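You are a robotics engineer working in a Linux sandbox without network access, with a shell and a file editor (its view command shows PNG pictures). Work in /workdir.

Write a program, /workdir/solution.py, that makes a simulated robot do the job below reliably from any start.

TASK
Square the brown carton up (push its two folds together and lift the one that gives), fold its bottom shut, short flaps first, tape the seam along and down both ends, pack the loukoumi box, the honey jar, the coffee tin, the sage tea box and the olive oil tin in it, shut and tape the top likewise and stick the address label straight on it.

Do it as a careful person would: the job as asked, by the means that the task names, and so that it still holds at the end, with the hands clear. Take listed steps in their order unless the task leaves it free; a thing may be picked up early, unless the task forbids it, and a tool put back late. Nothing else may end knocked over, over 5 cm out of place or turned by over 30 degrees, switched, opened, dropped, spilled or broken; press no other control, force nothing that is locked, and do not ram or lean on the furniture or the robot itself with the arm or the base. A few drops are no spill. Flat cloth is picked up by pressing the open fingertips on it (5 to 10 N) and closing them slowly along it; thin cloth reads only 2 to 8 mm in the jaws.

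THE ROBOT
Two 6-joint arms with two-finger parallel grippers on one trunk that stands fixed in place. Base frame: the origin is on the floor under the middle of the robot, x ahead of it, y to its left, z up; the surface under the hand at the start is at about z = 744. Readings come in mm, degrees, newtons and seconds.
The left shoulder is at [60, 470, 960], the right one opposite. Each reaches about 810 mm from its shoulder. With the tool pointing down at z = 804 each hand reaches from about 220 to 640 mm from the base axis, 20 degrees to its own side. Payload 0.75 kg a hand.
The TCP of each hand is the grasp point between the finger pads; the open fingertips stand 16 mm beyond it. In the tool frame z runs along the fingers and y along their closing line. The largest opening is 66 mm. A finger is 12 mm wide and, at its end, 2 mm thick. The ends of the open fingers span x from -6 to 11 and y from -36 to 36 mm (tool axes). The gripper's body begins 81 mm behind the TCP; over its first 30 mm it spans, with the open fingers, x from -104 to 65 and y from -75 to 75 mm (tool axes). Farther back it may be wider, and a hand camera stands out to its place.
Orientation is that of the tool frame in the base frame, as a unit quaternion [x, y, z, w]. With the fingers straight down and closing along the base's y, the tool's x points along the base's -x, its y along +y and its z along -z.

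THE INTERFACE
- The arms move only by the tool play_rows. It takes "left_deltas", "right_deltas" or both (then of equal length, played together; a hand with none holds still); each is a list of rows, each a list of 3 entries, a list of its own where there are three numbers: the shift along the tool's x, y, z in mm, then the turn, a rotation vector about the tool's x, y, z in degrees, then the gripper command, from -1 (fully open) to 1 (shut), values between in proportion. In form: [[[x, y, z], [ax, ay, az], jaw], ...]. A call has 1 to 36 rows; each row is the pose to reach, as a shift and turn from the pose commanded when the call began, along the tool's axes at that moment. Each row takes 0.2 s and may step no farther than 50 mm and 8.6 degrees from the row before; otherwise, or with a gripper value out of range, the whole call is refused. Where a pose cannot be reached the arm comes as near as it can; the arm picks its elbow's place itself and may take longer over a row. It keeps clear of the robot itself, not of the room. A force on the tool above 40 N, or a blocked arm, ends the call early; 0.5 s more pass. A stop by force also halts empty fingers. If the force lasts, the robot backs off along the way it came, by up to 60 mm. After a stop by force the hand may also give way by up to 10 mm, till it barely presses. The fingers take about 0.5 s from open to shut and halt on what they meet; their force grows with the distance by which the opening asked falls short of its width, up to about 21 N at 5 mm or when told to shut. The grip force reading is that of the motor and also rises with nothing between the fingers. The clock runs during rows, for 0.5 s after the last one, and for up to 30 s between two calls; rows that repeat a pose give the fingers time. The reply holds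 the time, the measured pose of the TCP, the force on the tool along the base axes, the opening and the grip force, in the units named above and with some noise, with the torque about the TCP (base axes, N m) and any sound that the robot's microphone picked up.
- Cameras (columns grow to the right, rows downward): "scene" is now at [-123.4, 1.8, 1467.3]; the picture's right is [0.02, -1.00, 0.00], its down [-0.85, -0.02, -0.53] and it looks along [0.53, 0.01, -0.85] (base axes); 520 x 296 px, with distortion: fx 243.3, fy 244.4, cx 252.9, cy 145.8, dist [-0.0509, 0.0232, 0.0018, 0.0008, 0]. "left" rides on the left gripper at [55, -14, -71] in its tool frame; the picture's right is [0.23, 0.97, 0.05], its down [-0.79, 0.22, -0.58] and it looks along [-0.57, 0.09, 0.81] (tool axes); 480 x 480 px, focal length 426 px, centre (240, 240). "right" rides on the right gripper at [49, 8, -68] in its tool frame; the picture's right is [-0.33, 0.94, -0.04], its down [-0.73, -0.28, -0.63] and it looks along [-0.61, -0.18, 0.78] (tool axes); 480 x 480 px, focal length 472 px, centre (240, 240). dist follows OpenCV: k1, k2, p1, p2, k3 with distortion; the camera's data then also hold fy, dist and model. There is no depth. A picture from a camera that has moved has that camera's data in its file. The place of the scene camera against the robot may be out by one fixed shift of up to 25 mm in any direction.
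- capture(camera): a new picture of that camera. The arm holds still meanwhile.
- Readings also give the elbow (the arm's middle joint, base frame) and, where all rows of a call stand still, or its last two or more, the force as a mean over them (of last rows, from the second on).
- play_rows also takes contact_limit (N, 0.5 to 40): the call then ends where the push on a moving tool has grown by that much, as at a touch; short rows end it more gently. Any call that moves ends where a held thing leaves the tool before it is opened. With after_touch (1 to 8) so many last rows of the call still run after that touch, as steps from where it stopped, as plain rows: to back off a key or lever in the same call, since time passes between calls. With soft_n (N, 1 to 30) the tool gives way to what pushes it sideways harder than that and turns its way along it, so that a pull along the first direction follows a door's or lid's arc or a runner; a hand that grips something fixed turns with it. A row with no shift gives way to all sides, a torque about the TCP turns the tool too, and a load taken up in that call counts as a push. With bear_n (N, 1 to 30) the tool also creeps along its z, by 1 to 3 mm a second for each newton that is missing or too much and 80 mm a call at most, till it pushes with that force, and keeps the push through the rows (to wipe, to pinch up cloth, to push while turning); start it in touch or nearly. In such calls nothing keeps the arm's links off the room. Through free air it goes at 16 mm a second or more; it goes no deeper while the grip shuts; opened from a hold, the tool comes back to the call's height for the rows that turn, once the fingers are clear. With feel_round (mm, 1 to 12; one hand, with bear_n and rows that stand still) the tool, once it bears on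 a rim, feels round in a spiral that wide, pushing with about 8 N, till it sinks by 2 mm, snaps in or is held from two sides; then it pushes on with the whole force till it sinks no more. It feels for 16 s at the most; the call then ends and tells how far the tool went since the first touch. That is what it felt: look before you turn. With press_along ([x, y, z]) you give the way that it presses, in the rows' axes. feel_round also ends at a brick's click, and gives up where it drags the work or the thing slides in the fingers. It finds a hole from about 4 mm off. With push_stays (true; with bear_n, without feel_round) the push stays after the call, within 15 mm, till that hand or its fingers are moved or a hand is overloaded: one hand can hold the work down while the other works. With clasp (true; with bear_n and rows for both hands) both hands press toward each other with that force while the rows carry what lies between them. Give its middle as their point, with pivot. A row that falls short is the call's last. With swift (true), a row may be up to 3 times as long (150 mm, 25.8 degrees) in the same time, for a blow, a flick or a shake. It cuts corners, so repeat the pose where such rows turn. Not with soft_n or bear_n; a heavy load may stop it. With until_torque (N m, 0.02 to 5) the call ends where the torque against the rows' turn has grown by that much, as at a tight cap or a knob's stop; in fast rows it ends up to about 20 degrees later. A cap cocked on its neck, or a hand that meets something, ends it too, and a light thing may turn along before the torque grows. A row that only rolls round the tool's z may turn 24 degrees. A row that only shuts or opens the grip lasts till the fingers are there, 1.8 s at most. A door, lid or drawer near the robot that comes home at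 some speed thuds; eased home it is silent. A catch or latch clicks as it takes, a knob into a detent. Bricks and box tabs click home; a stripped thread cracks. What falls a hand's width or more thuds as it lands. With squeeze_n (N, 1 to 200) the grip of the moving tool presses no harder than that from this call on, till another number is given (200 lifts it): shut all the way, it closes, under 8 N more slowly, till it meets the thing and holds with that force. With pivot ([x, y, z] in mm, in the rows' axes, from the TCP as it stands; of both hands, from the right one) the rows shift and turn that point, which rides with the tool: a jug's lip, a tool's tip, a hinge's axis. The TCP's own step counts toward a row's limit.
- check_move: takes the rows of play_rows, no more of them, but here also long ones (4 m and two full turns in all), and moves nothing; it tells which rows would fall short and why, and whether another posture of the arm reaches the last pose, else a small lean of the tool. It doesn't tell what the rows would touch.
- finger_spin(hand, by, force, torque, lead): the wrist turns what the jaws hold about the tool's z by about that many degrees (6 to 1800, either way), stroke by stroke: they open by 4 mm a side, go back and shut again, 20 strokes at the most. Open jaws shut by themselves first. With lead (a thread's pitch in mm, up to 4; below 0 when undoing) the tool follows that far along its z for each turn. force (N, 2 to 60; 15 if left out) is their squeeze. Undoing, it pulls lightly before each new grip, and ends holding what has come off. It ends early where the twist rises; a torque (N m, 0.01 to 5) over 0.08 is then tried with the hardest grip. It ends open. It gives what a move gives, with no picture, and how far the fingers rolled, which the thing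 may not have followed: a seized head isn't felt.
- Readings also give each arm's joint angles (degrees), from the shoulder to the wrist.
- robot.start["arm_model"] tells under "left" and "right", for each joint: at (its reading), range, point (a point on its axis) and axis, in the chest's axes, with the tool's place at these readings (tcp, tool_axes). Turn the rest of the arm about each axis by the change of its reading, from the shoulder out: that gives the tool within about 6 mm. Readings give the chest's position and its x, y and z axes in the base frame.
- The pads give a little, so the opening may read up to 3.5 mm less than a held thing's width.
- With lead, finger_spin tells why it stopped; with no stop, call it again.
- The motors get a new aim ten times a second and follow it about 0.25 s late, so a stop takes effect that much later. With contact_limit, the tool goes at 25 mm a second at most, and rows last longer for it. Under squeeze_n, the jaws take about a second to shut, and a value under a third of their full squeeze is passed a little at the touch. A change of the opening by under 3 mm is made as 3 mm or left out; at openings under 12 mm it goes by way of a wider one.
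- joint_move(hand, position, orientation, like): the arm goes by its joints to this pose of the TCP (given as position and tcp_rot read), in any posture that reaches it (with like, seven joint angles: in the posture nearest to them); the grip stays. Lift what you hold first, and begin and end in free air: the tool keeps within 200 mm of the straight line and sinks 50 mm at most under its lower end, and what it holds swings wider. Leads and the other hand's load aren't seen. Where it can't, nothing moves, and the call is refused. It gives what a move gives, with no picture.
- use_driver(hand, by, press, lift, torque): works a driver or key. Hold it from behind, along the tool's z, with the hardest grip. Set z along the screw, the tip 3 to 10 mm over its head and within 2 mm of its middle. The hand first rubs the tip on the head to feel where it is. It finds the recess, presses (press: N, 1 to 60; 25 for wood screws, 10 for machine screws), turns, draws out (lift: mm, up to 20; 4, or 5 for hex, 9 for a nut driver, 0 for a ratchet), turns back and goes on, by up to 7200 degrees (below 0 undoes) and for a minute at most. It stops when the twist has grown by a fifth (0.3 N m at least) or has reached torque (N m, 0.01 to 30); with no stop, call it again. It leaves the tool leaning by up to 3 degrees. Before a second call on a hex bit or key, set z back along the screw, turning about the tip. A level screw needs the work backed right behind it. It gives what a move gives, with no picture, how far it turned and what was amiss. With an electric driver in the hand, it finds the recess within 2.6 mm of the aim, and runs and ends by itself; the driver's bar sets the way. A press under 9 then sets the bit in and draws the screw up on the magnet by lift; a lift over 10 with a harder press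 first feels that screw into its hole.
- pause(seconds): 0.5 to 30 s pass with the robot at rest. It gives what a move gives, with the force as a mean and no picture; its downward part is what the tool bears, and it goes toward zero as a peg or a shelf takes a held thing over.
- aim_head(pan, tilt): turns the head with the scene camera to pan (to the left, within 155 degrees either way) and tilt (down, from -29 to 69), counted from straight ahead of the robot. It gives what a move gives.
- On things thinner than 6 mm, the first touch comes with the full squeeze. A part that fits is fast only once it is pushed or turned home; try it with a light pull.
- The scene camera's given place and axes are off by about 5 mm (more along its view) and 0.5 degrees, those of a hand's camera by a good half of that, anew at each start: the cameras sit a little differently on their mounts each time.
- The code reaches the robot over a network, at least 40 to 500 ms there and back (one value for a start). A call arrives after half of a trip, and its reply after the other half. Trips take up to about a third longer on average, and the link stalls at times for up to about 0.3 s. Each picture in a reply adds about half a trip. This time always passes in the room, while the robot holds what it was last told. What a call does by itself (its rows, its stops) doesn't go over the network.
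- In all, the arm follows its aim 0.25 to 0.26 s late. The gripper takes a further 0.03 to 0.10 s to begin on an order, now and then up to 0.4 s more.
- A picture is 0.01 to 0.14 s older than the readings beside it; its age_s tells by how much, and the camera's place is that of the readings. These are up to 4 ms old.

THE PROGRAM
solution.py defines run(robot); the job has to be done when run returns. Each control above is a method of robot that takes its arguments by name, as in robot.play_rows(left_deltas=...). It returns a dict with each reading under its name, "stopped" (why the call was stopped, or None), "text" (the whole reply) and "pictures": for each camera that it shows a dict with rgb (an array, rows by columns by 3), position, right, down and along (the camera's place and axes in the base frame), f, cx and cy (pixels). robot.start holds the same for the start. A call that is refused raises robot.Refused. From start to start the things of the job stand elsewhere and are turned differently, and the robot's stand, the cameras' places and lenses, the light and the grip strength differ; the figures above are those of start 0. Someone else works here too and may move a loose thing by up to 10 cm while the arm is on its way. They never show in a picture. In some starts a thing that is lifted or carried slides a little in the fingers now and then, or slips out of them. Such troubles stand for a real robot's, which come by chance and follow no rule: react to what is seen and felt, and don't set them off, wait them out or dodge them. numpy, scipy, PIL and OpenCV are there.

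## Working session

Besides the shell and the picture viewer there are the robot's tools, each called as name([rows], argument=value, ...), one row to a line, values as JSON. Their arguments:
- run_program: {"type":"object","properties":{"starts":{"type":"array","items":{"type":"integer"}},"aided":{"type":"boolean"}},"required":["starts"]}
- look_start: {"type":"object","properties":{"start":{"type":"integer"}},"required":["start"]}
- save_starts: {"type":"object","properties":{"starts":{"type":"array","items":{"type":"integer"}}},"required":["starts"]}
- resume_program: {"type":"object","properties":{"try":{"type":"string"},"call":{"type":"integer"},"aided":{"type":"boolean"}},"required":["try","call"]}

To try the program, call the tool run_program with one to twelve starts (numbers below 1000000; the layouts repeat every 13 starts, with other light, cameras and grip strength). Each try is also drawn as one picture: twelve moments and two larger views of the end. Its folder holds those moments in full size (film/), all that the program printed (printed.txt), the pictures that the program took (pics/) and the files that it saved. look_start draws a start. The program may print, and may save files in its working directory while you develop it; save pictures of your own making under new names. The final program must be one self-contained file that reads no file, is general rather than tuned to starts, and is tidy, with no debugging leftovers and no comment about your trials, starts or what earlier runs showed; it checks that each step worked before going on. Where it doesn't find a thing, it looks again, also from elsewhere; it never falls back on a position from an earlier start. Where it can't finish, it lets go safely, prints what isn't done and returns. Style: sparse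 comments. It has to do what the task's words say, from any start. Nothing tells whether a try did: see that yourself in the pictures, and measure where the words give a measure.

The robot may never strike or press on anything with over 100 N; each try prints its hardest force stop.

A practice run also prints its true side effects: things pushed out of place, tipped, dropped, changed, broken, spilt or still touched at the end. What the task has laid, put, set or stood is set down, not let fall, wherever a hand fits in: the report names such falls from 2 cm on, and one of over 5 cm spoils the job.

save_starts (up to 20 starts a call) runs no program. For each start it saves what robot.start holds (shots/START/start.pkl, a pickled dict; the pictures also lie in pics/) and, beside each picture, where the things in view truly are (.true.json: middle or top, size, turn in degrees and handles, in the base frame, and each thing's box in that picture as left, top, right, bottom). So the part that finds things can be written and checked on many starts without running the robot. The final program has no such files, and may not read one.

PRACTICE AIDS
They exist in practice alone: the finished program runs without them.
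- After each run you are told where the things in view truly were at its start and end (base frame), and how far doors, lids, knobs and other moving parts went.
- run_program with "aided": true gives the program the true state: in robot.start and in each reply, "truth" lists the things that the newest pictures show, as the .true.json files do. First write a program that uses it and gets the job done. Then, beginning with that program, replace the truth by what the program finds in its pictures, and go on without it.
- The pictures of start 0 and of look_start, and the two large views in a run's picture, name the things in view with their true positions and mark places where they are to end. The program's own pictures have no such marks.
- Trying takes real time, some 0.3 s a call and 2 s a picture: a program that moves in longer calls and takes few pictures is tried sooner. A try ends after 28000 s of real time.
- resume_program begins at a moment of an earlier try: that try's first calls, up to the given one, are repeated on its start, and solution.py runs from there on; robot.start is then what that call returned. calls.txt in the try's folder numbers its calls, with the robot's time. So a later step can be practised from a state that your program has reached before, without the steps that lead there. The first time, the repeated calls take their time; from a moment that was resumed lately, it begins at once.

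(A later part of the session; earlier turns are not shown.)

```bash
cd /workdir && ls && wc -l src/*.py && cat mk lc && cat f8.py e8.py
```

```text
__pycache__
ba.py
cal
dry.py
e1.py
e2.py
e3.py
e4.py
e5.py
e6.py
e7.py
e8.py
e9.py
f7.py
f8.py
jq.py
layout.py
lc
lg
lq
mk
mont.py
off.py
old
pics
rmap.py
runs
sheet.py
shots
solution.py
src
start0
t.py
t2.py
v
zoom.py
  153 src/calib.py
   91 src/carton.py
  176 src/dev.py
   96 src/dev0.py
   43 src/job.py
  140 src/kin.py
  189 src/motion.py
  110 src/pack.py
  194 src/plan.py
   87 src/shut.py
    4 src/sight.py
  104 src/tape.py
   89 src/turn.py
 1476 total
#!/bin/bash
cd /workdir; cat src/{kin,calib,motion,plan,carton,sight,turn,pack,shut,tape,job,dev}.py "$@" > solution.py; python3 -m py_compile solution.py
#!/bin/bash
/workdir/lg $1 | grep -v -e pic -e chose -e '^[0-9]* [lr] p ' | cut -c1-170
def setup(robot,call,run,taped=False):
    g=dev_rig(robot,0,call,run=run)
    g.room['leaflet']=Box((904,-190,880),turn_z(9),(190,420,270))
    t=g.things['red tape gun']=Thing('red tape gun',(618,-587,770),40,(310,125,56));g.room[t.name]=t.box()
    a=turn_z(-85)[:,0]
    g.carton=Carton((336,-153,876),rot(a,-90)@turn_z(-85),86).but({(w,FOOT if taped else HEAD):90 for w in range(4)})
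    return g,g.left,g.right,g.see_carton()
def main(robot):
    g,L,R,c=setup(robot,360,61,1);T=g.table
    for k in LAYOUT: del g.room[k]
    g.slide(vec(430,-180,0),0)
    g.crease_short_flaps();g.fold_long_flaps()
    g.lay_strip()
    c=g.carton;g.peek(R,c.middle+300*c.R[:,0]+130*Z,c.middle+124*c.R[:,0]+20*Z,c.boxes())
    g.place(vec(410,-180,0),180)
```

```bash
cd /workdir && cat src/kin.py src/motion.py
```

```text
from contextlib import suppress
from copy import copy
from itertools import product

import cv2
import numpy as np
from scipy.optimize import least_squares
from scipy.spatial.transform import Rotation

X, Y, Z = np.eye(3)
SIDE = {"left": 1.0, "right": -1.0}


def vec(*a):
    return np.array(a, float)


def unit(v):
    v = np.asarray(v, float)
    return v / np.linalg.norm(v)


def norm(v):
    return float(np.linalg.norm(v))


def rot(axis, deg):
    return Rotation.from_rotvec(unit(axis) * np.radians(deg)).as_matrix()


def expm(v):
    return Rotation.from_rotvec(np.radians(v)).as_matrix()


def logm(R):
    return np.degrees(Rotation.from_matrix(R).as_rotvec())


def wrap(a, period=360.0):
    return (a + period / 2) % period - period / 2


def heading(v):
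    return float(np.degrees(np.arctan2(v[1], v[0])))


def sind(a):
    return np.sin(np.radians(a))


def cosd(a):
    return np.cos(np.radians(a))


def frame(z, x=None, y=None):
    """Tool axes from the fingers' direction and a hint for one other axis."""
    z = unit(z)
    if x is not None:
        y = unit(np.cross(z, x))
    x = unit(np.cross(y, z))
    return np.column_stack([x, np.cross(z, x), z])


UPPER, CRANK, FORE, HAND = 305.94, 11.31, 300.0, 200.0
LIMITS = np.array([[-175, 175], [-104, 70], [20, 170], [-175, 175], [-105, 126], [-175, 175]], float)


def shoulder(hand):
    return vec(60, 470 * SIDE[hand], 960)


def plane_turn(a, i, j):
    c, s = cosd(a), sind(a)
    R = np.zeros(np.shape(a) + (3, 3))
    R[..., i, i], R[..., i, j], R[..., j, i], R[..., j, j], R[..., 3 - i - j, 3 - i - j] = c, -s, s, c, 1
    return R


def turn_y(a):
    return plane_turn(a, 2, 0)


def turn_z(a):
    return plane_turn(a, 0, 1)


def chain(hand, q):
    """Elbow, wrist, TCP and tool axes at the six joint angles q, or at a whole array of such."""
    s, q = SIDE[hand], np.moveaxis(q, -1, 0)
    R = turn_z(-s * q[0])
    elbow = shoulder(hand) + UPPER * (R @ turn_y(q[1] + CRANK))[..., 2]
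    R = R @ turn_y(q[1] + q[2])
    wrist = elbow + FORE * R[..., 2]
    R = R @ turn_z(-s * q[3]) @ turn_y(q[4]) @ turn_z(-s * q[5])
    return elbow, wrist, wrist + HAND * R[..., 2], R


def postures(hand, p, R):
    """The two elbow-up postures for a pose; out of reach, the elbow comes out straight."""
    s = SIDE[hand]
    w = p - HAND * R[..., 2] - shoulder(hand)
    d = np.linalg.norm(w, axis=-1)
    az = np.degrees(np.arctan2(w[..., 1], w[..., 0]))
    bend = np.degrees(np.arccos(np.clip((d * d - UPPER ** 2 - FORE ** 2) / (2 * UPPER * FORE), -1, 1)))
    lift = np.degrees(np.arccos(w[..., 2] / d) - np.arcsin(np.clip(FORE * sind(bend) / d, -1, 1)))
    W = np.swapaxes(turn_z(az) @ turn_y(lift + bend), -1, -2) @ R
    b = np.degrees(np.arccos(np.clip(W[..., 2, 2], -1, 1)))
    a = np.degrees(np.arctan2(W[..., 1, 2], W[..., 0, 2]))
    c = np.degrees(np.arctan2(W[..., 2, 1], -W[..., 2, 0]))
    return np.array([np.stack([-s * az, lift - CRANK, bend + CRANK, wrap(-s * (a + k)), sign * b, wrap(-s * (c + k))], -1)
                     for k, sign in ((0, 1), (180, -1))])


def margin(q):
    return np.minimum(q - LIMITS[:, 0], LIMITS[:, 1] - q).min(-1)


def jacobian(hand, q):
    """TCP shift (mm) and turn (degrees) for one degree of each joint."""
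    s = SIDE[hand]
    elbow, wrist, p, R = chain(hand, q)
    across = turn_z(-s * q[0])[:, 1]
    fore = (wrist - elbow) / FORE
    axes = np.array([-s * Z, across, across, -s * fore, rot(fore, -s * q[3]) @ across, -s * R[:, 2]])
    points = np.array([shoulder(hand), shoulder(hand), elbow, wrist, wrist, wrist])
    return np.vstack([np.radians(np.cross(axes, p - points)).T, axes.T])


def torques(hand, q, point, force):
    """Joint torques (N m) of a force that acts on the tool at this point."""
    J = jacobian(hand, q)
    return (np.degrees(J[:3]).T @ force + J[3:].T @ np.cross(point - chain(hand, q)[2], force)) / 1000


def own_weight(hand, q):
    elbow, wrist, _, R = chain(hand, q)
    t = torques(hand, q, wrist + R @ vec(-12, 0, 80), -7.85 * Z)
    t[:3] += torques(hand, q, 0.4 * elbow + 0.6 * wrist, -7.35 * Z)[:3]
    t[:2] += torques(hand, q, 0.3 * shoulder(hand) + 0.7 * elbow, -7.85 * Z)[:2]
    return t


# ---------------------------------------------------------------- motion

class Trouble(Exception):
    """A step did not work."""


def expect(holds, otherwise):
    if not holds:
        raise Trouble(otherwise)


SAG = vec(0, .17, .09, .75, .48, 1.5)          # degrees per N m of the arm's own weight
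GIVE = vec(.7, .25, .2, .9, .7, 2.5)           # degrees per N m of outer load
RUB = vec(.12, .31, .39, .25, .25, .25)        # degrees by which a joint trails
RUB_LOAD = vec(0, .065, .03, 0, 0, 0)
OPEN, SHUT, TIP = -1.0, 1.0, 16.0
DOWN = frame(-Z, x=-X)
NO_PUSH = np.zeros(3)


def jaw_for(width):
    return float(np.clip(1 - width / 33.0, -1, 1))


class Way:
    """A waypoint: the TCP's true pose, the jaw command and the force to exert there."""

    def __init__(self, p, R, jaw=None, push=NO_PUSH):
        self.p, self.R, self.jaw, self.push = np.asarray(p, float), R, jaw, np.asarray(push, float)


def tip_at(point, R, jaw=None, push=NO_PUSH):
    return Way(point - TIP * R[:, 2], R, jaw, push)


class Arm:
    def __init__(self, name, start):
        self.name, self.side = name, SIDE[name]
        self.trim = np.zeros(len(SPREAD))
        self.read(start)
        camera, R = View(start["pictures"][name]), Rotation.from_quat(start[name + "_tcp_rot"]).as_matrix()
        self.mount = R.T @ (camera.p - start[name + "_position"]), R.T @ camera.R
        self.aim, self.aim_q = Way(self.p, self.R, OPEN), self.q.copy()
        self.sent = None
        self.trail, self.bias, self.rub = np.zeros(6), np.zeros(6), RUB.copy()
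        self.load, self.load_at, self.push_at, self.held = 0.0, np.zeros(3), np.zeros(3), []

    def read(self, reply):
        n = self.name
        q = np.delete(reply[n + "_joint angles"], 2)
        _, _, p, R = chain(n, q)
        told = Rotation.from_quat(reply[n + "_tcp_rot"]).as_matrix()
        self.q = q + joint_step(n, q, np.r_[reply[n + "_position"] - p, logm(told @ R.T)])
        self.true_q = self.q + joint_error(self.trim, own_weight(n, self.q))
        _, _, p, self.R = chain(n, self.true_q)
        self.p = p + self.trim[6:9]
        self.tip = self.p + TIP * self.R[:, 2]
        self.force, self.width = vec(*reply[n + "_ft_force"]), reply[n + "_grip_width"]

    def solve(self, p, R, near=None, slack=1.0):
        """The posture for this pose that is nearest to near, if it is within the limits."""
        qs = postures(self.name, p - self.trim[6:9], R)
        if near is not None:
            qs = sorted(qs, key=lambda q: np.abs(wrap(q - near)).sum())[:1]
        qs = [q for q in qs if margin(q - self.trim[:6]) >= slack]
        return qs[0] if qs else None

    def learn(self, share):
        """Makes up from now on for a share of what the joints have just missed their aim by."""
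        miss = np.clip(joint_step(self.name, self.q, np.r_[self.aim.p - self.p, logm(self.aim.R @ self.R.T)]), -1.2, 1.2)
        self.bias = np.clip(self.bias + share / 2 * miss, -1.2, 1.2)
        self.rub = np.clip(self.rub + share / 2 * miss * self.trail, 0, 1.5)

    def command(self, q, way, trail):
        """The pose to ask for so that the soft joints come to rest at q."""
        weight = own_weight(self.name, q)
        outer = torques(self.name, q, way.p + way.R @ self.load_at, -self.load * Z)
        outer -= torques(self.name, q, way.p + way.R @ self.push_at, way.push)
        asked = q - joint_error(self.trim, weight) - SAG * weight - GIVE * outer + self.bias
        asked += (self.rub + RUB_LOAD * np.abs(weight + outer)) * trail
        return chain(self.name, np.clip(asked, LIMITS[:, 0] + 0.3, LIMITS[:, 1] - 0.3))[2:]


class Rig:
    def __init__(self, robot):
        self.robot = robot
        self.left, self.right = Arm("left", robot.start), Arm("right", robot.start)
        self.arms = (self.left, self.right)

    def call(self, name, **args):
        try:
            reply = getattr(self.robot, name)(**args)
        except self.robot.Refused as why:
            raise Trouble(f"{name} was refused: {why}")
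        if "left_position" in reply:
            for arm in self.arms:
                arm.read(reply)
        return reply

    def jump(self, arm, p, R, q=None):
        """Goes by the joints, through free air."""
        q = arm.solve(p, R) if q is None else q
        if q is None:
            raise Trouble(f"out of the {arm.name} hand's reach")
        way = Way(p, R, arm.aim.jaw)
        trail = np.clip(arm.trail + (q - arm.aim_q) / 0.15, -1, 1)
        sent = arm.command(q, way, trail)
        reply = self.call("joint_move", hand=arm.name, position=sent[0].tolist(), like=np.insert(q, 2, 0).tolist(),
                          orientation=Rotation.from_matrix(sent[1]).as_quat().tolist())
        arm.aim, arm.aim_q, arm.trail, arm.sent = way, q, trail, sent
        self.check(reply, [arm])

    def resume(self, arm):
        if arm.sent is None:
            self.jump(arm, arm.aim.p, arm.aim.R, arm.aim_q)

    def check(self, reply, arms):
        if reply["stopped"]:
            for arm in arms:
                arm.aim, arm.aim_q, arm.sent = Way(arm.p, arm.R, arm.aim.jaw), arm.true_q, None
            raise Trouble(f"the arm was stopped: {reply['stopped']}")

    def move(self, arm, *ways, **how):
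        self.move_both({arm: ways}, **how)

    def move_both(self, paths, step=25.0, turn=6.0, free=False, **options):
        """Straight lines through the waypoints, which the hands reach together; free: they end touching nothing."""
        for arm in paths:
            self.resume(arm)
        rows = {arm: [(arm.aim, arm.aim_q, arm.trail, arm.sent)] for arm in paths}
        for k in range(max(map(len, paths.values()))):
            legs = {arm: (rows[arm][-1][0], ways[min(k, len(ways) - 1)]) for arm, ways in paths.items()}
            n = max(max(norm(b.p - a.p) / step, norm(logm(a.R.T @ b.R)) / turn, norm(b.push - a.push) / 3, 1)
                    for a, b in legs.values())
            n = int(np.ceil(n - 1e-6))
            for arm, (a, b) in legs.items():
                spin = logm(a.R.T @ b.R)
                for t in np.arange(1, n + 1) / n:
                    way = Way(a.p + t * (b.p - a.p), a.R @ expm(t * spin), a.jaw if b.jaw is None else b.jaw,
                              a.push + t * (b.push - a.push))
                    _, before, trail, _ = rows[arm][-1]
                    q = arm.solve(way.p, way.R, before)
                    if q is None or np.abs(q - before).max() > 45:
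                        raise Trouble(f"out of the {arm.name} hand's reach")
                    trail = np.clip(trail + (q - before) / 0.15, -1, 1)
                    rows[arm].append((way, q, trail, arm.command(q, way, trail)))
        self.play(rows, options)
        for arm in paths if free else ():
            arm.learn(0.85)

    def play(self, rows, options):
        k = 1
        while k < len(next(iter(rows.values()))):
            steps = [(r, r[k][3][0] - r[k - 1][3][0], logm(r[k - 1][3][1].T @ r[k][3][1])) for r in rows.values()]
            if all(norm(shift) < 48 and norm(turn) < 8.3 for _, shift, turn in steps):
                k += 1
                continue
            for r, shift, turn in steps:
                p, R = r[k - 1][3]
                r.insert(k, (*r[k][:3], (p + shift / 2, R @ expm(turn / 2))))
        total, first = len(next(iter(rows.values()))), 1
        while first < total:
            end = first + 1
            while end < min(total, first + 36) and all(
                    norm(logm(arm.sent[1].T @ r[end][3][1])) < 150 for arm, r in rows.items()):
                end += 1
            deltas = {}
            for arm, r in rows.items():
                p0, R0 = arm.sent
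                deltas[arm.name + "_deltas"] = [[(R0.T @ (p - p0)).tolist(), logm(R0.T @ R).tolist(), way.jaw]
                                                for way, _, _, (p, R) in r[first:end]]
            reply = self.call("play_rows", **deltas, **options)
            for arm, r in rows.items():
                arm.aim, arm.aim_q, arm.trail, arm.sent = r[end - 1]
            self.check(reply, rows)
            first = end

    def jaws(self, arm, jaw, rows=3, **options):
        self.move(arm, *[Way(arm.aim.p, arm.aim.R, jaw, arm.aim.push)] * rows, **options)

    def grasp(self, arm, name, width, slack, squeeze=200):
        self.jaws(arm, SHUT, 7, squeeze_n=squeeze)
        expect(abs(arm.width - width) < slack, f"missed the {name}")

    def look(self, arm=None):
        camera = arm.name if arm else "scene"
        return View(self.call("capture", camera=camera)["pictures"][camera], arm)
```

```bash
cd /workdir && cat src/plan.py src/carton.py src/job.py src/dev.py
```

```text
# ---------------------------------------------------------------- planning

class Box:
    def __init__(self, p, R, size, touch=0.0):
        """touch: how far up from their tips the fingers may meet it."""
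        self.p, self.R, self.half, self.touch = np.asarray(p, float), R, np.asarray(size, float) / 2, touch


def touched(boxes, depth=15.0):
    return [Box(b.p, b.R, 2 * b.half, depth) for b in boxes]


def distance(p, boxes):
    return min((norm(np.maximum(np.abs((p - b.p) @ b.R) - b.half, 0)) for b in boxes), default=1e3)


PLATFORM = Box((-150, 0, 730), np.eye(3), (600, 1400, 200))
FINGER_LEVELS = vec(1, 8, 16, 25, 36, 48, 61, 78)
PALM = [(x, y, -86, 14) for x in (-10, 10) for y in (-62, -38, -13, 13, 38, 62)] + \
       [(x, y, z, 17) for x, z in ((-91, -112), (-72, -120)) for y in (-9, 9)] + \
       [(-48, 0, -125, 14), (-10, 0, -116, 32), (0, 0, -155, 36), (0, 0, -200, 30)]


def hand_balls(arm, width):
    """Balls that fill the hand and its load: tool-frame centre, radius and distance from the fingertips."""
    balls = []
    for h in FINGER_LEVELS:
        r, wide = min(1 + 0.15 * h, 10), 22 if h > 70 else 6 + 0.35 * h
        balls += [(2 + x * (wide - r), y * (width / 2 + 0.1 * min(h, 61) + r), TIP - h, r, h)
                  for x in (-1, 1) for y in (-1, 1)]
    lens = arm.mount[0] - 11 * arm.mount[1][:, 2]
    rest = PALM + [(*lens, 15), (lens[0] - 20, lens[1], -86, 8)] + list(arm.held)
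    return np.array(balls + [(*b, 999) for b in rest])


def arm_balls(arm, q, width):
    balls = hand_balls(arm, width)
    elbow, wrist, p, R = chain(arm.name, q)
    t = np.linspace(0.12, 1, 8)[:, None]
    elbow, wrist = elbow[..., None, :], wrist[..., None, :]
    centres = np.concatenate([p[..., None, :] + balls[:, :3] @ np.swapaxes(R, -1, -2), wrist + t * (elbow - wrist),
                              elbow + t[:6:2] * (shoulder(arm.name) - elbow)], -2)
    return centres + arm.trim[6:9], np.r_[balls[:, 3], [30] * 7, [45] * 4], np.r_[balls[:, 4], [999] * 11]


def leaning(tilt, toward, roll=0):
    """Tool axes: fingers tilted from straight down toward a heading, camera below them when not rolled."""
    return turn_z(toward) @ turn_y(180 - tilt) @ turn_z(roll)


def back(way, by, up=0.0, jaw=None):
    return Way(way.p - by * way.R[:, 2] + up * Z, way.R, jaw)


class Planner(Rig):
    def __init__(self, robot):
        super().__init__(robot)
        self.table, self.room = None, {}
        self.random = np.random.default_rng(0)

    def other(self, arm):
        return self.left if arm is self.right else self.right

    def clearance(self, arm, q, boxes=(), width=None, mate=None):
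        """The least gap between the arm at the postures q and the room, these boxes and the other arm."""
        c, r, level = arm_balls(arm, q, arm.width if width is None else width)
        c = c.astype(np.float32)
        gap = (c[..., 2] - r - self.table)[..., level > 30].min(-1)
        for b in [PLATFORM, *self.room.values(), *boxes]:
            d = np.abs((c - b.p.astype(np.float32)) @ b.R.astype(np.float32)) - b.half.astype(np.float32)
            out = np.maximum(d, 0)
            d = np.sqrt(np.einsum("...i,...i", out, out)) - r
            gap = np.minimum(gap, d[..., level > b.touch].min(-1))
        if mate is not False:
            other = self.other(arm)
            mate_q, mate_width = mate or (other.aim_q, other.width)
            k, s, _ = arm_balls(other, mate_q, mate_width)
            c, r, k, s = c[..., 8:, :], r[8:], k[..., 8:, :].astype(np.float32), s[8:]
            d = (c * c).sum(-1)[..., None] + (k * k).sum(-1)[..., None, :] - 2 * c @ np.swapaxes(k, -1, -2)
            gap = np.minimum(gap, ((np.sqrt(np.abs(d)) - s).min(-1) - r).min(-1) - 12)
        return gap

    def choose(self, arm, options, boxes=(), width=None, costs=0.0, room=15.0, least=2.0, mate=None, here=False):
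        """The best of several paths of equal length, and its postures.

        boxes may hold one list for each waypoint; with here, the path goes on from the arm's present posture."""
        expect(options, f"no place for the {arm.name} hand")
        p, R = np.array([[w.p for w in o] for o in options]), np.array([[w.R for w in o] for o in options])
        q = postures(arm.name, p - arm.trim[6:9], R)
        run = np.concatenate([np.broadcast_to(arm.aim_q, q[:, :, :1].shape), q], 2)
        steps = np.abs(np.diff(run, axis=2)).max(-1)
        slack, bent, elbow = margin(q - arm.trim[:6]).min(-1), np.abs(q[..., 4]).min(-1), q[..., 2].min(-1)
        score = 0.5 * np.minimum(slack - 10, 0) + 0.3 * np.minimum(bent - 25, 0) + 0.3 * np.minimum(elbow - 50, 0)
        score -= costs + 0.01 * steps.sum(-1) + 0.01 * np.abs(q[..., 3]).max(-1)
        score[(slack < 2.5) | (bent < 8) | (steps[..., 0 if here else 1:].max(-1, initial=0) > 75)] = -np.inf
        order = np.argsort(-score, axis=None)
        score, q = score.ravel(), q.reshape(-1, *q.shape[2:])
        order, best, nearest = order[np.isfinite(score[order])], (-np.inf, None), -np.inf
        for first in range(0, len(order), 40):
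            batch = order[first:first + 40]
            if score[batch[0]] <= best[0]:
                break
            if len(boxes) and isinstance(boxes[0], list):
                mates = [mate and (np.atleast_2d(mate[0])[min(k, len(np.atleast_2d(mate[0])) - 1)], mate[1])
                         for k in range(len(boxes))]
                gap = np.min([self.clearance(arm, q[batch, k], b, width, mates[k]) for k, b in enumerate(boxes)], 0)
            else:
                gap = self.clearance(arm, q[batch], boxes, width, mate).min(-1)
            total = np.where(gap >= least, score[batch] + np.minimum(gap - room, 0), -np.inf)
            nearest = max(nearest, gap.max())
            if total.max() > best[0]:
                best = total.max(), batch[total.argmax()], gap[total.argmax()]
        if best[1] is None:
            raise Trouble(f"no room for the {arm.name} hand ({nearest:.0f} mm)")
        self.rating = best[0], best[2]
        return options[best[1] % len(options)], q[best[1]]

    def route(self, arm, goal, boxes, width):
        """Postures that lead to the goal without a collision."""
        start = arm.aim_q
        ends = self.clearance(arm, np.array([start, goal]), boxes, width)

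        def filled(corners):
            legs = [np.linspace(a, b, int(np.abs(b - a) @ vec(.6, .6, .5, .2, .25, .15)) + 2)[1:]
                    for a, b in zip(corners, corners[1:])]
            return np.vstack([start, *legs])

        def passable(path, room):
            if np.abs(np.diff(path[:, 3]))[np.abs(path[1:, 4]) < 10].sum() > 25:
                return False
            k = np.arange(len(path))
            need = np.minimum(room, np.minimum(ends[0] - 2 + 1.5 * k, ends[1] - 2 + 1.5 * k[::-1]))
            return all((self.clearance(arm, path[part], boxes, width) >= need[part]).all()
                       for part in (k[2::6], k[k % 6 != 2]))

        for room in (25.0, 12.0):
            tries = [[start, goal]]
            for n in range(500):
                size = self.random.uniform(0.2, 1.5)
                shift = size * (self.random.normal(size=6) * vec(15, 15, 18, 25, 30, 25) + vec(-6, -18, 0, 0, 0, 0))
                shares = ([0.5], [0.1, 0.9], [0.15], [0.85], [0.0, 1.0])[n % 5]
                vias = [start + (goal - start) * np.clip(t + 0.2 * self.random.normal(size=6), 0, 1) + shift
                        for t in shares]
                tries.append([start, *np.clip(vias, LIMITS[:, 0] + 8, LIMITS[:, 1] - 8), goal])
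            tries.sort(key=lambda c: np.linalg.norm(np.diff(c, axis=0) * vec(2, 2, 2, 1, 1, .6), axis=1).sum())
            for corners in tries:
                if passable(filled(corners), room):
                    return corners
        raise Trouble(f"no free way for the {arm.name} arm")

    def travel(self, arm, goal, boxes=(), jaw=None, pace=1.0):
        """Goes to a posture by the joints, around what is in the way."""
        self.resume(arm)
        jaw = arm.aim.jaw if jaw is None else jaw
        corners = self.route(arm, goal, boxes, max(arm.width, 33 * (1 - jaw)))
        rows = [(arm.aim, arm.aim_q, arm.trail, arm.sent)]
        for a, b in zip(corners, corners[1:]):
            _, _, p, R = chain(arm.name, np.linspace(a, b, 21))
            turn = max(norm(logm(u.T @ v)) for u, v in zip(R, R[1:]))
            n = max(20 * np.linalg.norm(np.diff(p, axis=0), axis=1).max() / 35, 20 * turn / 5.8, np.abs(b - a).max() / 9)
            for q in np.linspace(a, b, int(n / pace) + 2)[1:]:
                _, _, p, R = chain(arm.name, q)
                way = Way(p + arm.trim[6:9], R, jaw)
                trail = np.clip(rows[-1][2] + (q - rows[-1][1]) / 0.15, -1, 1)
                rows.append((way, q, trail, arm.command(q, way, trail)))
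        self.play({arm: rows}, {})
        if np.abs(arm.true_q - goal).max() > 30 or norm(arm.p - arm.aim.p) > 8 or norm(logm(arm.R.T @ arm.aim.R)) > 2.5:
            self.jump(arm, arm.aim.p, arm.aim.R, goal)
        arm.learn(0.5)

    def approach(self, arm, options, boxes=(), jaw=None, **how):
        """Chooses a path and goes to its beginning; gives the rest of it."""
        ways, q = self.choose(arm, options, boxes, None if jaw is None else 33 * (1 - jaw), **how)
        self.travel(arm, q[0], boxes[0] if len(boxes) and isinstance(boxes[0], list) else boxes, jaw)
        return ways[1:]

    def park(self, arm, boxes=(), jaw=None):
        self.approach(arm, [[Way(vec(330, 480 * arm.side, 1040), DOWN)]], boxes, jaw)

    def peek(self, arm, eye, target, boxes=()):
        """A picture of the target from about this place."""
        options, costs = [], []
        inward = unit((shoulder(arm.name) - eye) * [1, 1, 0])
        for shift in (0, 40, 80, 130, 200):
            for rise in (0, 50, -50):
                at = eye + shift * inward + rise * Z
                for roll in range(0, 360, 20):
                    R = frame(target - at, x=vec(.3, .9, .1)) @ turn_z(roll) @ arm.mount[1].T
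                    options.append([Way(at - R @ arm.mount[0], R)])
                    costs.append(0.15 * (shift + abs(rise)))
        self.approach(arm, options, boxes, None if arm.held else OPEN, costs=np.array(costs), room=35, least=15)
        return self.look(arm)


# ---------------------------------------------------------------- the carton

LONG, SHORT, FLAP, BOARD = 240.0, 160.0, 81.0, 4.0
FRONT, RIGHT, BACK, LEFT = range(4)
HEAD, FOOT = -1, 1


class Carton:
    """p is the front wall's middle; the axes run to the right, from head to foot and toward the back wall.

    The head is the end that is being worked on: first the bottom, then the top."""

    def __init__(self, p, R, opening, flaps=None):
        self.p, self.R, self.opening = np.asarray(p, float), R, opening
        self.flaps = dict(flaps or {(wall, end): 0.0 for wall in range(4) for end in (HEAD, FOOT)})

    def but(self, flaps=None, opening=None):
        return Carton(self.p, self.R, self.opening if opening is None else opening, {**self.flaps, **(flaps or {})})

    def moved(self, middle, turn=np.eye(3)):
        return Carton(middle + turn @ (self.p - self.middle), turn @ self.R, self.opening, self.flaps)

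    def half_turned(self):
        """The same carton, with its walls named from the other side."""
        return Carton(self.p + SHORT * self.across, self.R * [-1, 1, -1], self.opening,
                      {((wall + 2) % 4, end): f for (wall, end), f in self.flaps.items()})

    def upended(self):
        """The same carton, with its other end named the head."""
        return Carton(self.p + SHORT * self.across, self.R * [1, -1, -1], 180 - self.opening,
                      {((2 - wall) % 4, -end): f for (wall, end), f in self.flaps.items()})

    @property
    def yaw(self):
        return heading(self.R[:, 0])

    @property
    def stand(self):
        """The height of its middle when it stands on its foot."""
        return 52.5 if self.flaps[FRONT, FOOT] > 45 else 131.5

    @property
    def across(self):
        return self.R @ vec(cosd(self.opening), 0, sind(self.opening))

    @property
    def middle(self):
        return self.p + SHORT / 2 * self.across

    def wall(self, wall):
        """The middle of a wall's inner face, the way along it, its outward normal, its length and its height."""
        a, d = self.R[:, 0], self.across
        along = (a, d, -a, -d)[wall]
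        p = self.middle + (-SHORT * d, LONG * a, SHORT * d, -LONG * a)[wall] / 2
        return p, along, np.cross(self.R[:, 1], along), (LONG, SHORT)[wall % 2], (101.0, 93.0)[wall % 2]

    def flap(self, wall, end, angle=None):
        """The middle of a flap's crease, the way along the crease, the way to its edge and its outward normal."""
        p, along, out, _, height = self.wall(wall)
        f, up = self.flaps[wall, end] if angle is None else angle, end * self.R[:, 1]
        return p + BOARD / 2 * out + height / 2 * up, along, up * cosd(f) - out * sind(f), out * cosd(f) + up * sind(f)

    def boards(self):
        boards = {}
        for wall in range(4):
            p, along, out, length, height = self.wall(wall)
            boards[wall] = Box(p + BOARD / 2 * out, np.column_stack([along, self.R[:, 1], out]), (length, height, BOARD))
            for end in (HEAD, FOOT):
                p, along, way, out = self.flap(wall, end)
                boards[wall, end] = Box(p + FLAP / 2 * way, np.column_stack([along, way, out]),
                                        (length - 8, FLAP, BOARD))
        return boards

    def boxes(self, *touch, depth=15.0):
        return [Box(b.p, b.R, 2 * b.half, depth * (key in touch)) for key, b in self.boards().items()]


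class Thing:
    """p is its middle; its length lies along yaw."""

    def __init__(self, name, p, yaw, size):
        self.name, self.p, self.yaw, self.size = name, np.asarray(p, float), yaw, np.asarray(size, float)
        self.round = name in ("honey jar", "coffee tin")

    def at(self, p, yaw):
        return Thing(self.name, p, yaw, self.size)

    def box(self):
        return Box(self.p, turn_z(self.yaw), self.size * (vec(.9, .9, 1) if self.round else 1))


class Job(Taping):
    pass


class Rehearsal(Job):
    """Plans the steps without moving, to rate a place for the carton."""

    def __init__(self, job, carton):
        vars(self).update(vars(job), carton=carton, room=dict(job.room), things=dict(job.things), merit=0.0)
        self.left, self.right = self.arms = copy(job.left), copy(job.right)
        for arm in self.arms:
            self.travel(arm, arm.solve(vec(330, 480 * arm.side, 1040), DOWN))

    def choose(self, *args, **how):
        plan = super().choose(*args, **how)
        self.merit = min(self.merit, self.rating[0])
        return plan

    def travel(self, arm, goal, boxes=(), jaw=None):
        _, _, p, R = chain(arm.name, goal)
        self.play({arm: [(Way(p + arm.trim[6:9], R, arm.aim.jaw if jaw is None else jaw), goal, arm.trail, (p, R))]}, {})

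    def play(self, rows, options):
        for arm, r in rows.items():
            arm.aim, arm.aim_q, arm.trail, arm.sent = r[-1]
            arm.p, arm.R, arm.width = arm.aim.p, arm.aim.R, 33 * (1 - arm.aim.jaw)

    def grasp(self, arm, *args):
        self.jaws(arm, SHUT)

    def see_carton(self, *args, **how):
        return self.carton

    def see_thing(self, name):
        self.room[name] = self.things[name].box()
        return self.things[name]

    def see_gun(self):
        pass

    spy = see_gun


import pickle, json, os, time, traceback
np.set_printoptions(precision=1, suppress=True, linewidth=190)
LOG = open("log.txt", "w")
REC, VIEWS, TRUTH = [], [], {}
DEV = dict(n=0)


def log(*a):
    print(*a, file=LOG, flush=True)


def carton_line():
    s = ""
    for k, t in sorted(TRUTH.items()):
        if t["n"] >= DEV["moved"]:
            if "now" in t:
                s += " " + "".join(w[0] for w in k.split()[2:]) + "=%.0f" % t["now"]
            elif k in ("brown carton", "red tape gun"):
                s += f" [{k.split()[-1]} {t['centre']} y{t['yaw']} t{t['tilt']}]"
            elif k == "brown carton inside":
                s += f" [in {t['top']} y{t['yaw']}]"
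    return s.replace(".0", "")


_call, _look = Rig.call, Rig.look
DEV["moved"] = 0


def dev_call(self, name, **kw):
    DEV["n"] += 1
    r = _call(self, name, **kw)
    for t in r.get("truth", []) if name == "capture" else []:
        TRUTH[t["name"]] = dict(t, n=DEV["n"])
    if name != "capture":
        DEV["moved"] = DEV["n"]
        REC.append(dict(n=DEV["n"], f=name, kw=kw, r={k: v for k, v in r.items() if k not in ("truth", "text")}))
        extra = [l for l in r["text"].split("\n") if not l.startswith(("left_", "right_", "chest", "head", "time", "truth")) and "allow a turn" not in l]
        if extra:
            log(DEV["n"], "  !!", extra)
    return r


_check = Rig.check


def dev_check(self, reply, arms):
    for a in arms:
        log(DEV["n"], a.name[0], "p", a.p.round(), "e", a.p - a.aim.p, logm(a.R @ a.aim.R.T), "q", a.q.round(), "F", a.force.round(), "w", a.width)
        REC[-1][a.name] = dict(q=a.q, true_q=a.true_q, aim_q=a.aim_q, sent=a.sent, p=a.p, R=a.R, aim=(a.aim.p, a.aim.R, a.aim.push), trail=a.trail, br=(a.bias, a.rub), jaw=a.aim.jaw, load=(a.load, a.load_at, a.push_at, a.held))
    _check(self, reply, arms)


def dev_look(self, arm=None):
    v = _look(self, arm)
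    v.n = DEV["n"]
    v.truth = {k: t for k, t in TRUTH.items() if t["n"] >= DEV["moved"]}
    v.arms = {a.name: (a.true_q, a.trim, a.width) for a in self.arms}
    VIEWS.append(v)
    log(DEV["n"], "pic", arm.name if arm else "scene")
    return v


Rig.call, Rig.look, Rig.check = dev_call, dev_look, dev_check


def dev_rig(robot, start, call=0, run=None):
    DEV["n"] = call
    s = robot.start
    first = pickle.load(open(f"/workdir/shots/{start}/start.pkl", "rb"))
    s["pictures"] = first["pictures"]
    for t in s.get("truth", []):
        TRUTH[t["name"]] = dict(t, n=call)
    rig = globals().get('Job', Planner)(robot)
    cal = pickle.load(open(f"/workdir/cal/{start}.pkl", "rb"))
    for a, t in zip(rig.arms, cal["trims"]):
        a.trim, a.mount = t, cal["mount"][a.name]
        a.read(s)
        a.aim, a.aim_q = Way(a.p, a.R, SHUT if s[a.name + "_gripper_force"] > 5 or a.width < 3 else jaw_for(a.width)), a.true_q
    rig.table = cal["table"]
    import glob
    rig.things = {}
    for f in glob.glob(f"/workdir/shots/{start}/pics/*.true.json"):
        d = json.load(open(f))
        for t in (d if isinstance(d, list) else d["things"]):
            if "carton" not in t["name"] and "foot_top_z" in t:
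                rig.things[t["name"]] = Thing(t["name"], t["centre"], t["yaw"], t["size"]); rig.room[t["name"]] = rig.things[t["name"]].box()
    if run:
        old = [r for r in pickle.load(open(f"/workdir/runs/{run:03d}_start{start}/rec.pkl", "rb")) if r["n"] <= call]
        REC.extend(old)
        for r in old:
            for a in rig.arms:
                if a.name in r:
                    d = r[a.name]
                    a.aim, a.aim_q, a.sent, a.trail = Way(d["aim"][0], d["aim"][1], d.get("jaw", a.aim.jaw), d["aim"][2]), d["aim_q"], d["sent"], d["trail"]
                    a.bias, a.rub = d.get("br", (a.bias, a.rub))
                    a.load, a.load_at, a.push_at, a.held = d.get("load", (0.0, np.zeros(3), np.zeros(3), []))
    return rig


def run(robot):
    try:
        main(robot)
    except Exception:
        e = traceback.format_exc().split("\n"); log("\n".join(l for l in e if "~~" not in l and "^^" not in l and not l.startswith("  File"))[-700:])
    pickle.dump(REC, open("rec.pkl", "wb"))
    pickle.dump([vars(v) for v in VIEWS], open("views.pkl", "wb"))

def gun_in_hand(R):
    t=TRUTH['red tape gun'];c,h=vec(*t['centre']),vec(*t['handles'][0])
    log('  gun centre in tool',R.R.T@(c-R.p),'handle',R.R.T@(h-R.p),t.get('size'),t.get('foot_top_z'))

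NAMES = dict(front=FRONT, right=RIGHT, back=BACK, left=LEFT)
DRY = os.getcwd() == "/tmp/dry"
def namings(c):
    return [c, c.half_turned(), c.upended(), c.upended().half_turned()]
def true_carton(guess, truth=None):
    if DRY:
        if not os.path.exists("first.pkl"): return guess
        truth = pickle.load(open("first.pkl", "rb")); os.remove("first.pkl")
    pts, flaps, opening = {}, {}, None
    for k, t in (truth or TRUTH).items():
        w = k.split()
        if w[1:2] != ["carton"] or w[-1] == "inside" or (truth is None and t["n"] < DEV["moved"]): continue
        key = FRONT if len(w) == 2 else NAMES[w[2]] if w[3] == "wall" else (NAMES[w[2]], HEAD if w[3] == "bottom" else FOOT)
        pts[key] = vec(*t["centre"])
        if isinstance(key, tuple): flaps[key] = t["now"]
        elif key: opening = 180 - t["now"] if key == BACK else t["now"]
    if len(pts) < 3 or opening is None:
        log("   no truth"); return guess
    B = Carton(np.zeros(3), np.eye(3), opening).but(flaps).boards()
    m, w = np.array([B[k].p for k in pts]), np.array(list(pts.values()))
    R = Rotation.align_vectors(w - w.mean(0), m - m.mean(0))[0].as_matrix()
    c = Carton(w.mean(0) - R @ m.mean(0), R, opening, {k: flaps.get(k, np.nan) for k in guess.flaps})
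    c = max(namings(c), key=lambda k: np.trace(k.R.T @ guess.R))
    return c.but({k: f for k, f in guess.flaps.items() if np.isnan(c.flaps[k])})
def aided_carton(g, *a, **k):
    g.look(); g.look(g.left); g.look(g.right)
    g.carton = true_carton(g.carton); log("   C", DEV["n"], tell(g.carton)); return g.carton
def aided_thing(g, name):
    g.look(); t = TRUTH.get(name)
    if t and t["n"] >= DEV["moved"] and not DRY: g.things[name] = Thing(name, t["centre"], t["yaw"], t["size"])
    g.room[name] = g.things[name].box(); return g.things[name]
Job.see_carton, Job.see_thing = aided_carton, aided_thing
Job.room_at = lambda g, p: min(distance(p, g.room.values()), p[0] - 290)
def inside(g):
    c = g.carton
    for k in LAYOUT:
        t = TRUTH.get(k)
        if t and t["n"] >= DEV["moved"] and norm(t["centre"] - c.middle) < 150:
            log("   in", k, ((t["centre"] - c.middle) @ c.R)[[0, 2]].round(), "yaw %.0f" % wrap(t["yaw"] - c.yaw, 180), "tilt", t["tilt"], vec(*t["foot_top_z"]) - g.table)
def tell(c):
    return f"mid {c.middle.round()} yaw {heading(c.R[:,0]):.0f} up {c.R[2].round(2).tolist()} open {c.opening:.0f} H{[round(c.flaps[w,HEAD]) for w in range(4)]} F{[round(c.flaps[w,FOOT]) for w in range(4)]}"
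_choose = Planner.choose
def dev_choose(self, arm, options, *a, **k):
    t = time.time(); w, q = _choose(self, arm, options, *a, **k)
    z = w[-1].R[:, 2]
    log("   chose", arm.name[0], "of", len(options), "score %.1f gap %.1f" % self.rating, "tilt %.0f toward %.0f" % (np.degrees(np.arccos(-z[2])), heading(z)), q[-1].round(), "%.1fs" % (time.time() - t))
    return w, q
Planner.choose = dev_choose
if DRY: expect = lambda *a: None
def aided_gun(g):
    g.look(); g.look(g.left); g.look(g.right); R = g.right
    if DRY: return
    t = TRUTH['red tape gun']; c, h = R.R.T @ (vec(*t['centre']) - R.p), R.R.T @ (vec(*t['handles'][0]) - R.p)
    u = unit((c - h) * [1, 0, 1]); G = np.column_stack([u, Y, np.cross(u, Y)])
    g.gun = h * [1, 0, 1] - G @ vec(-96, -16.5, 29), G
    log('  gun', DEV["n"], h, 'roller', g.gun[0] + G @ ROLLER)
def spy(g):
    heard = REC[-1]['r'].get('heard'); c = g.carton; aided_carton(g); k, g.carton = g.carton, c
    if getattr(g, 'gun', None) and not DRY:
        t = TRUTH['red tape gun']; cc, h = vec(*t['centre']), vec(*t['handles'][0]); a, n = k.R[:, 0], k.R[:, 2]
        r = rot(n, -18.3) @ unit(cc - h) * 236.5 + h - k.middle - 64.5 * Z; u = rot(n, -10) @ unit(cc - h)
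        log('   roller s %.0f z %.0f o %.0f lean %.0f' % (r @ a, r[2], r @ n, np.degrees(np.arctan2(-u @ a, -u[2]))), g.right.width, g.right.force.round(), heard or '')
Job.see_gun, Job.spy = aided_gun, spy
```

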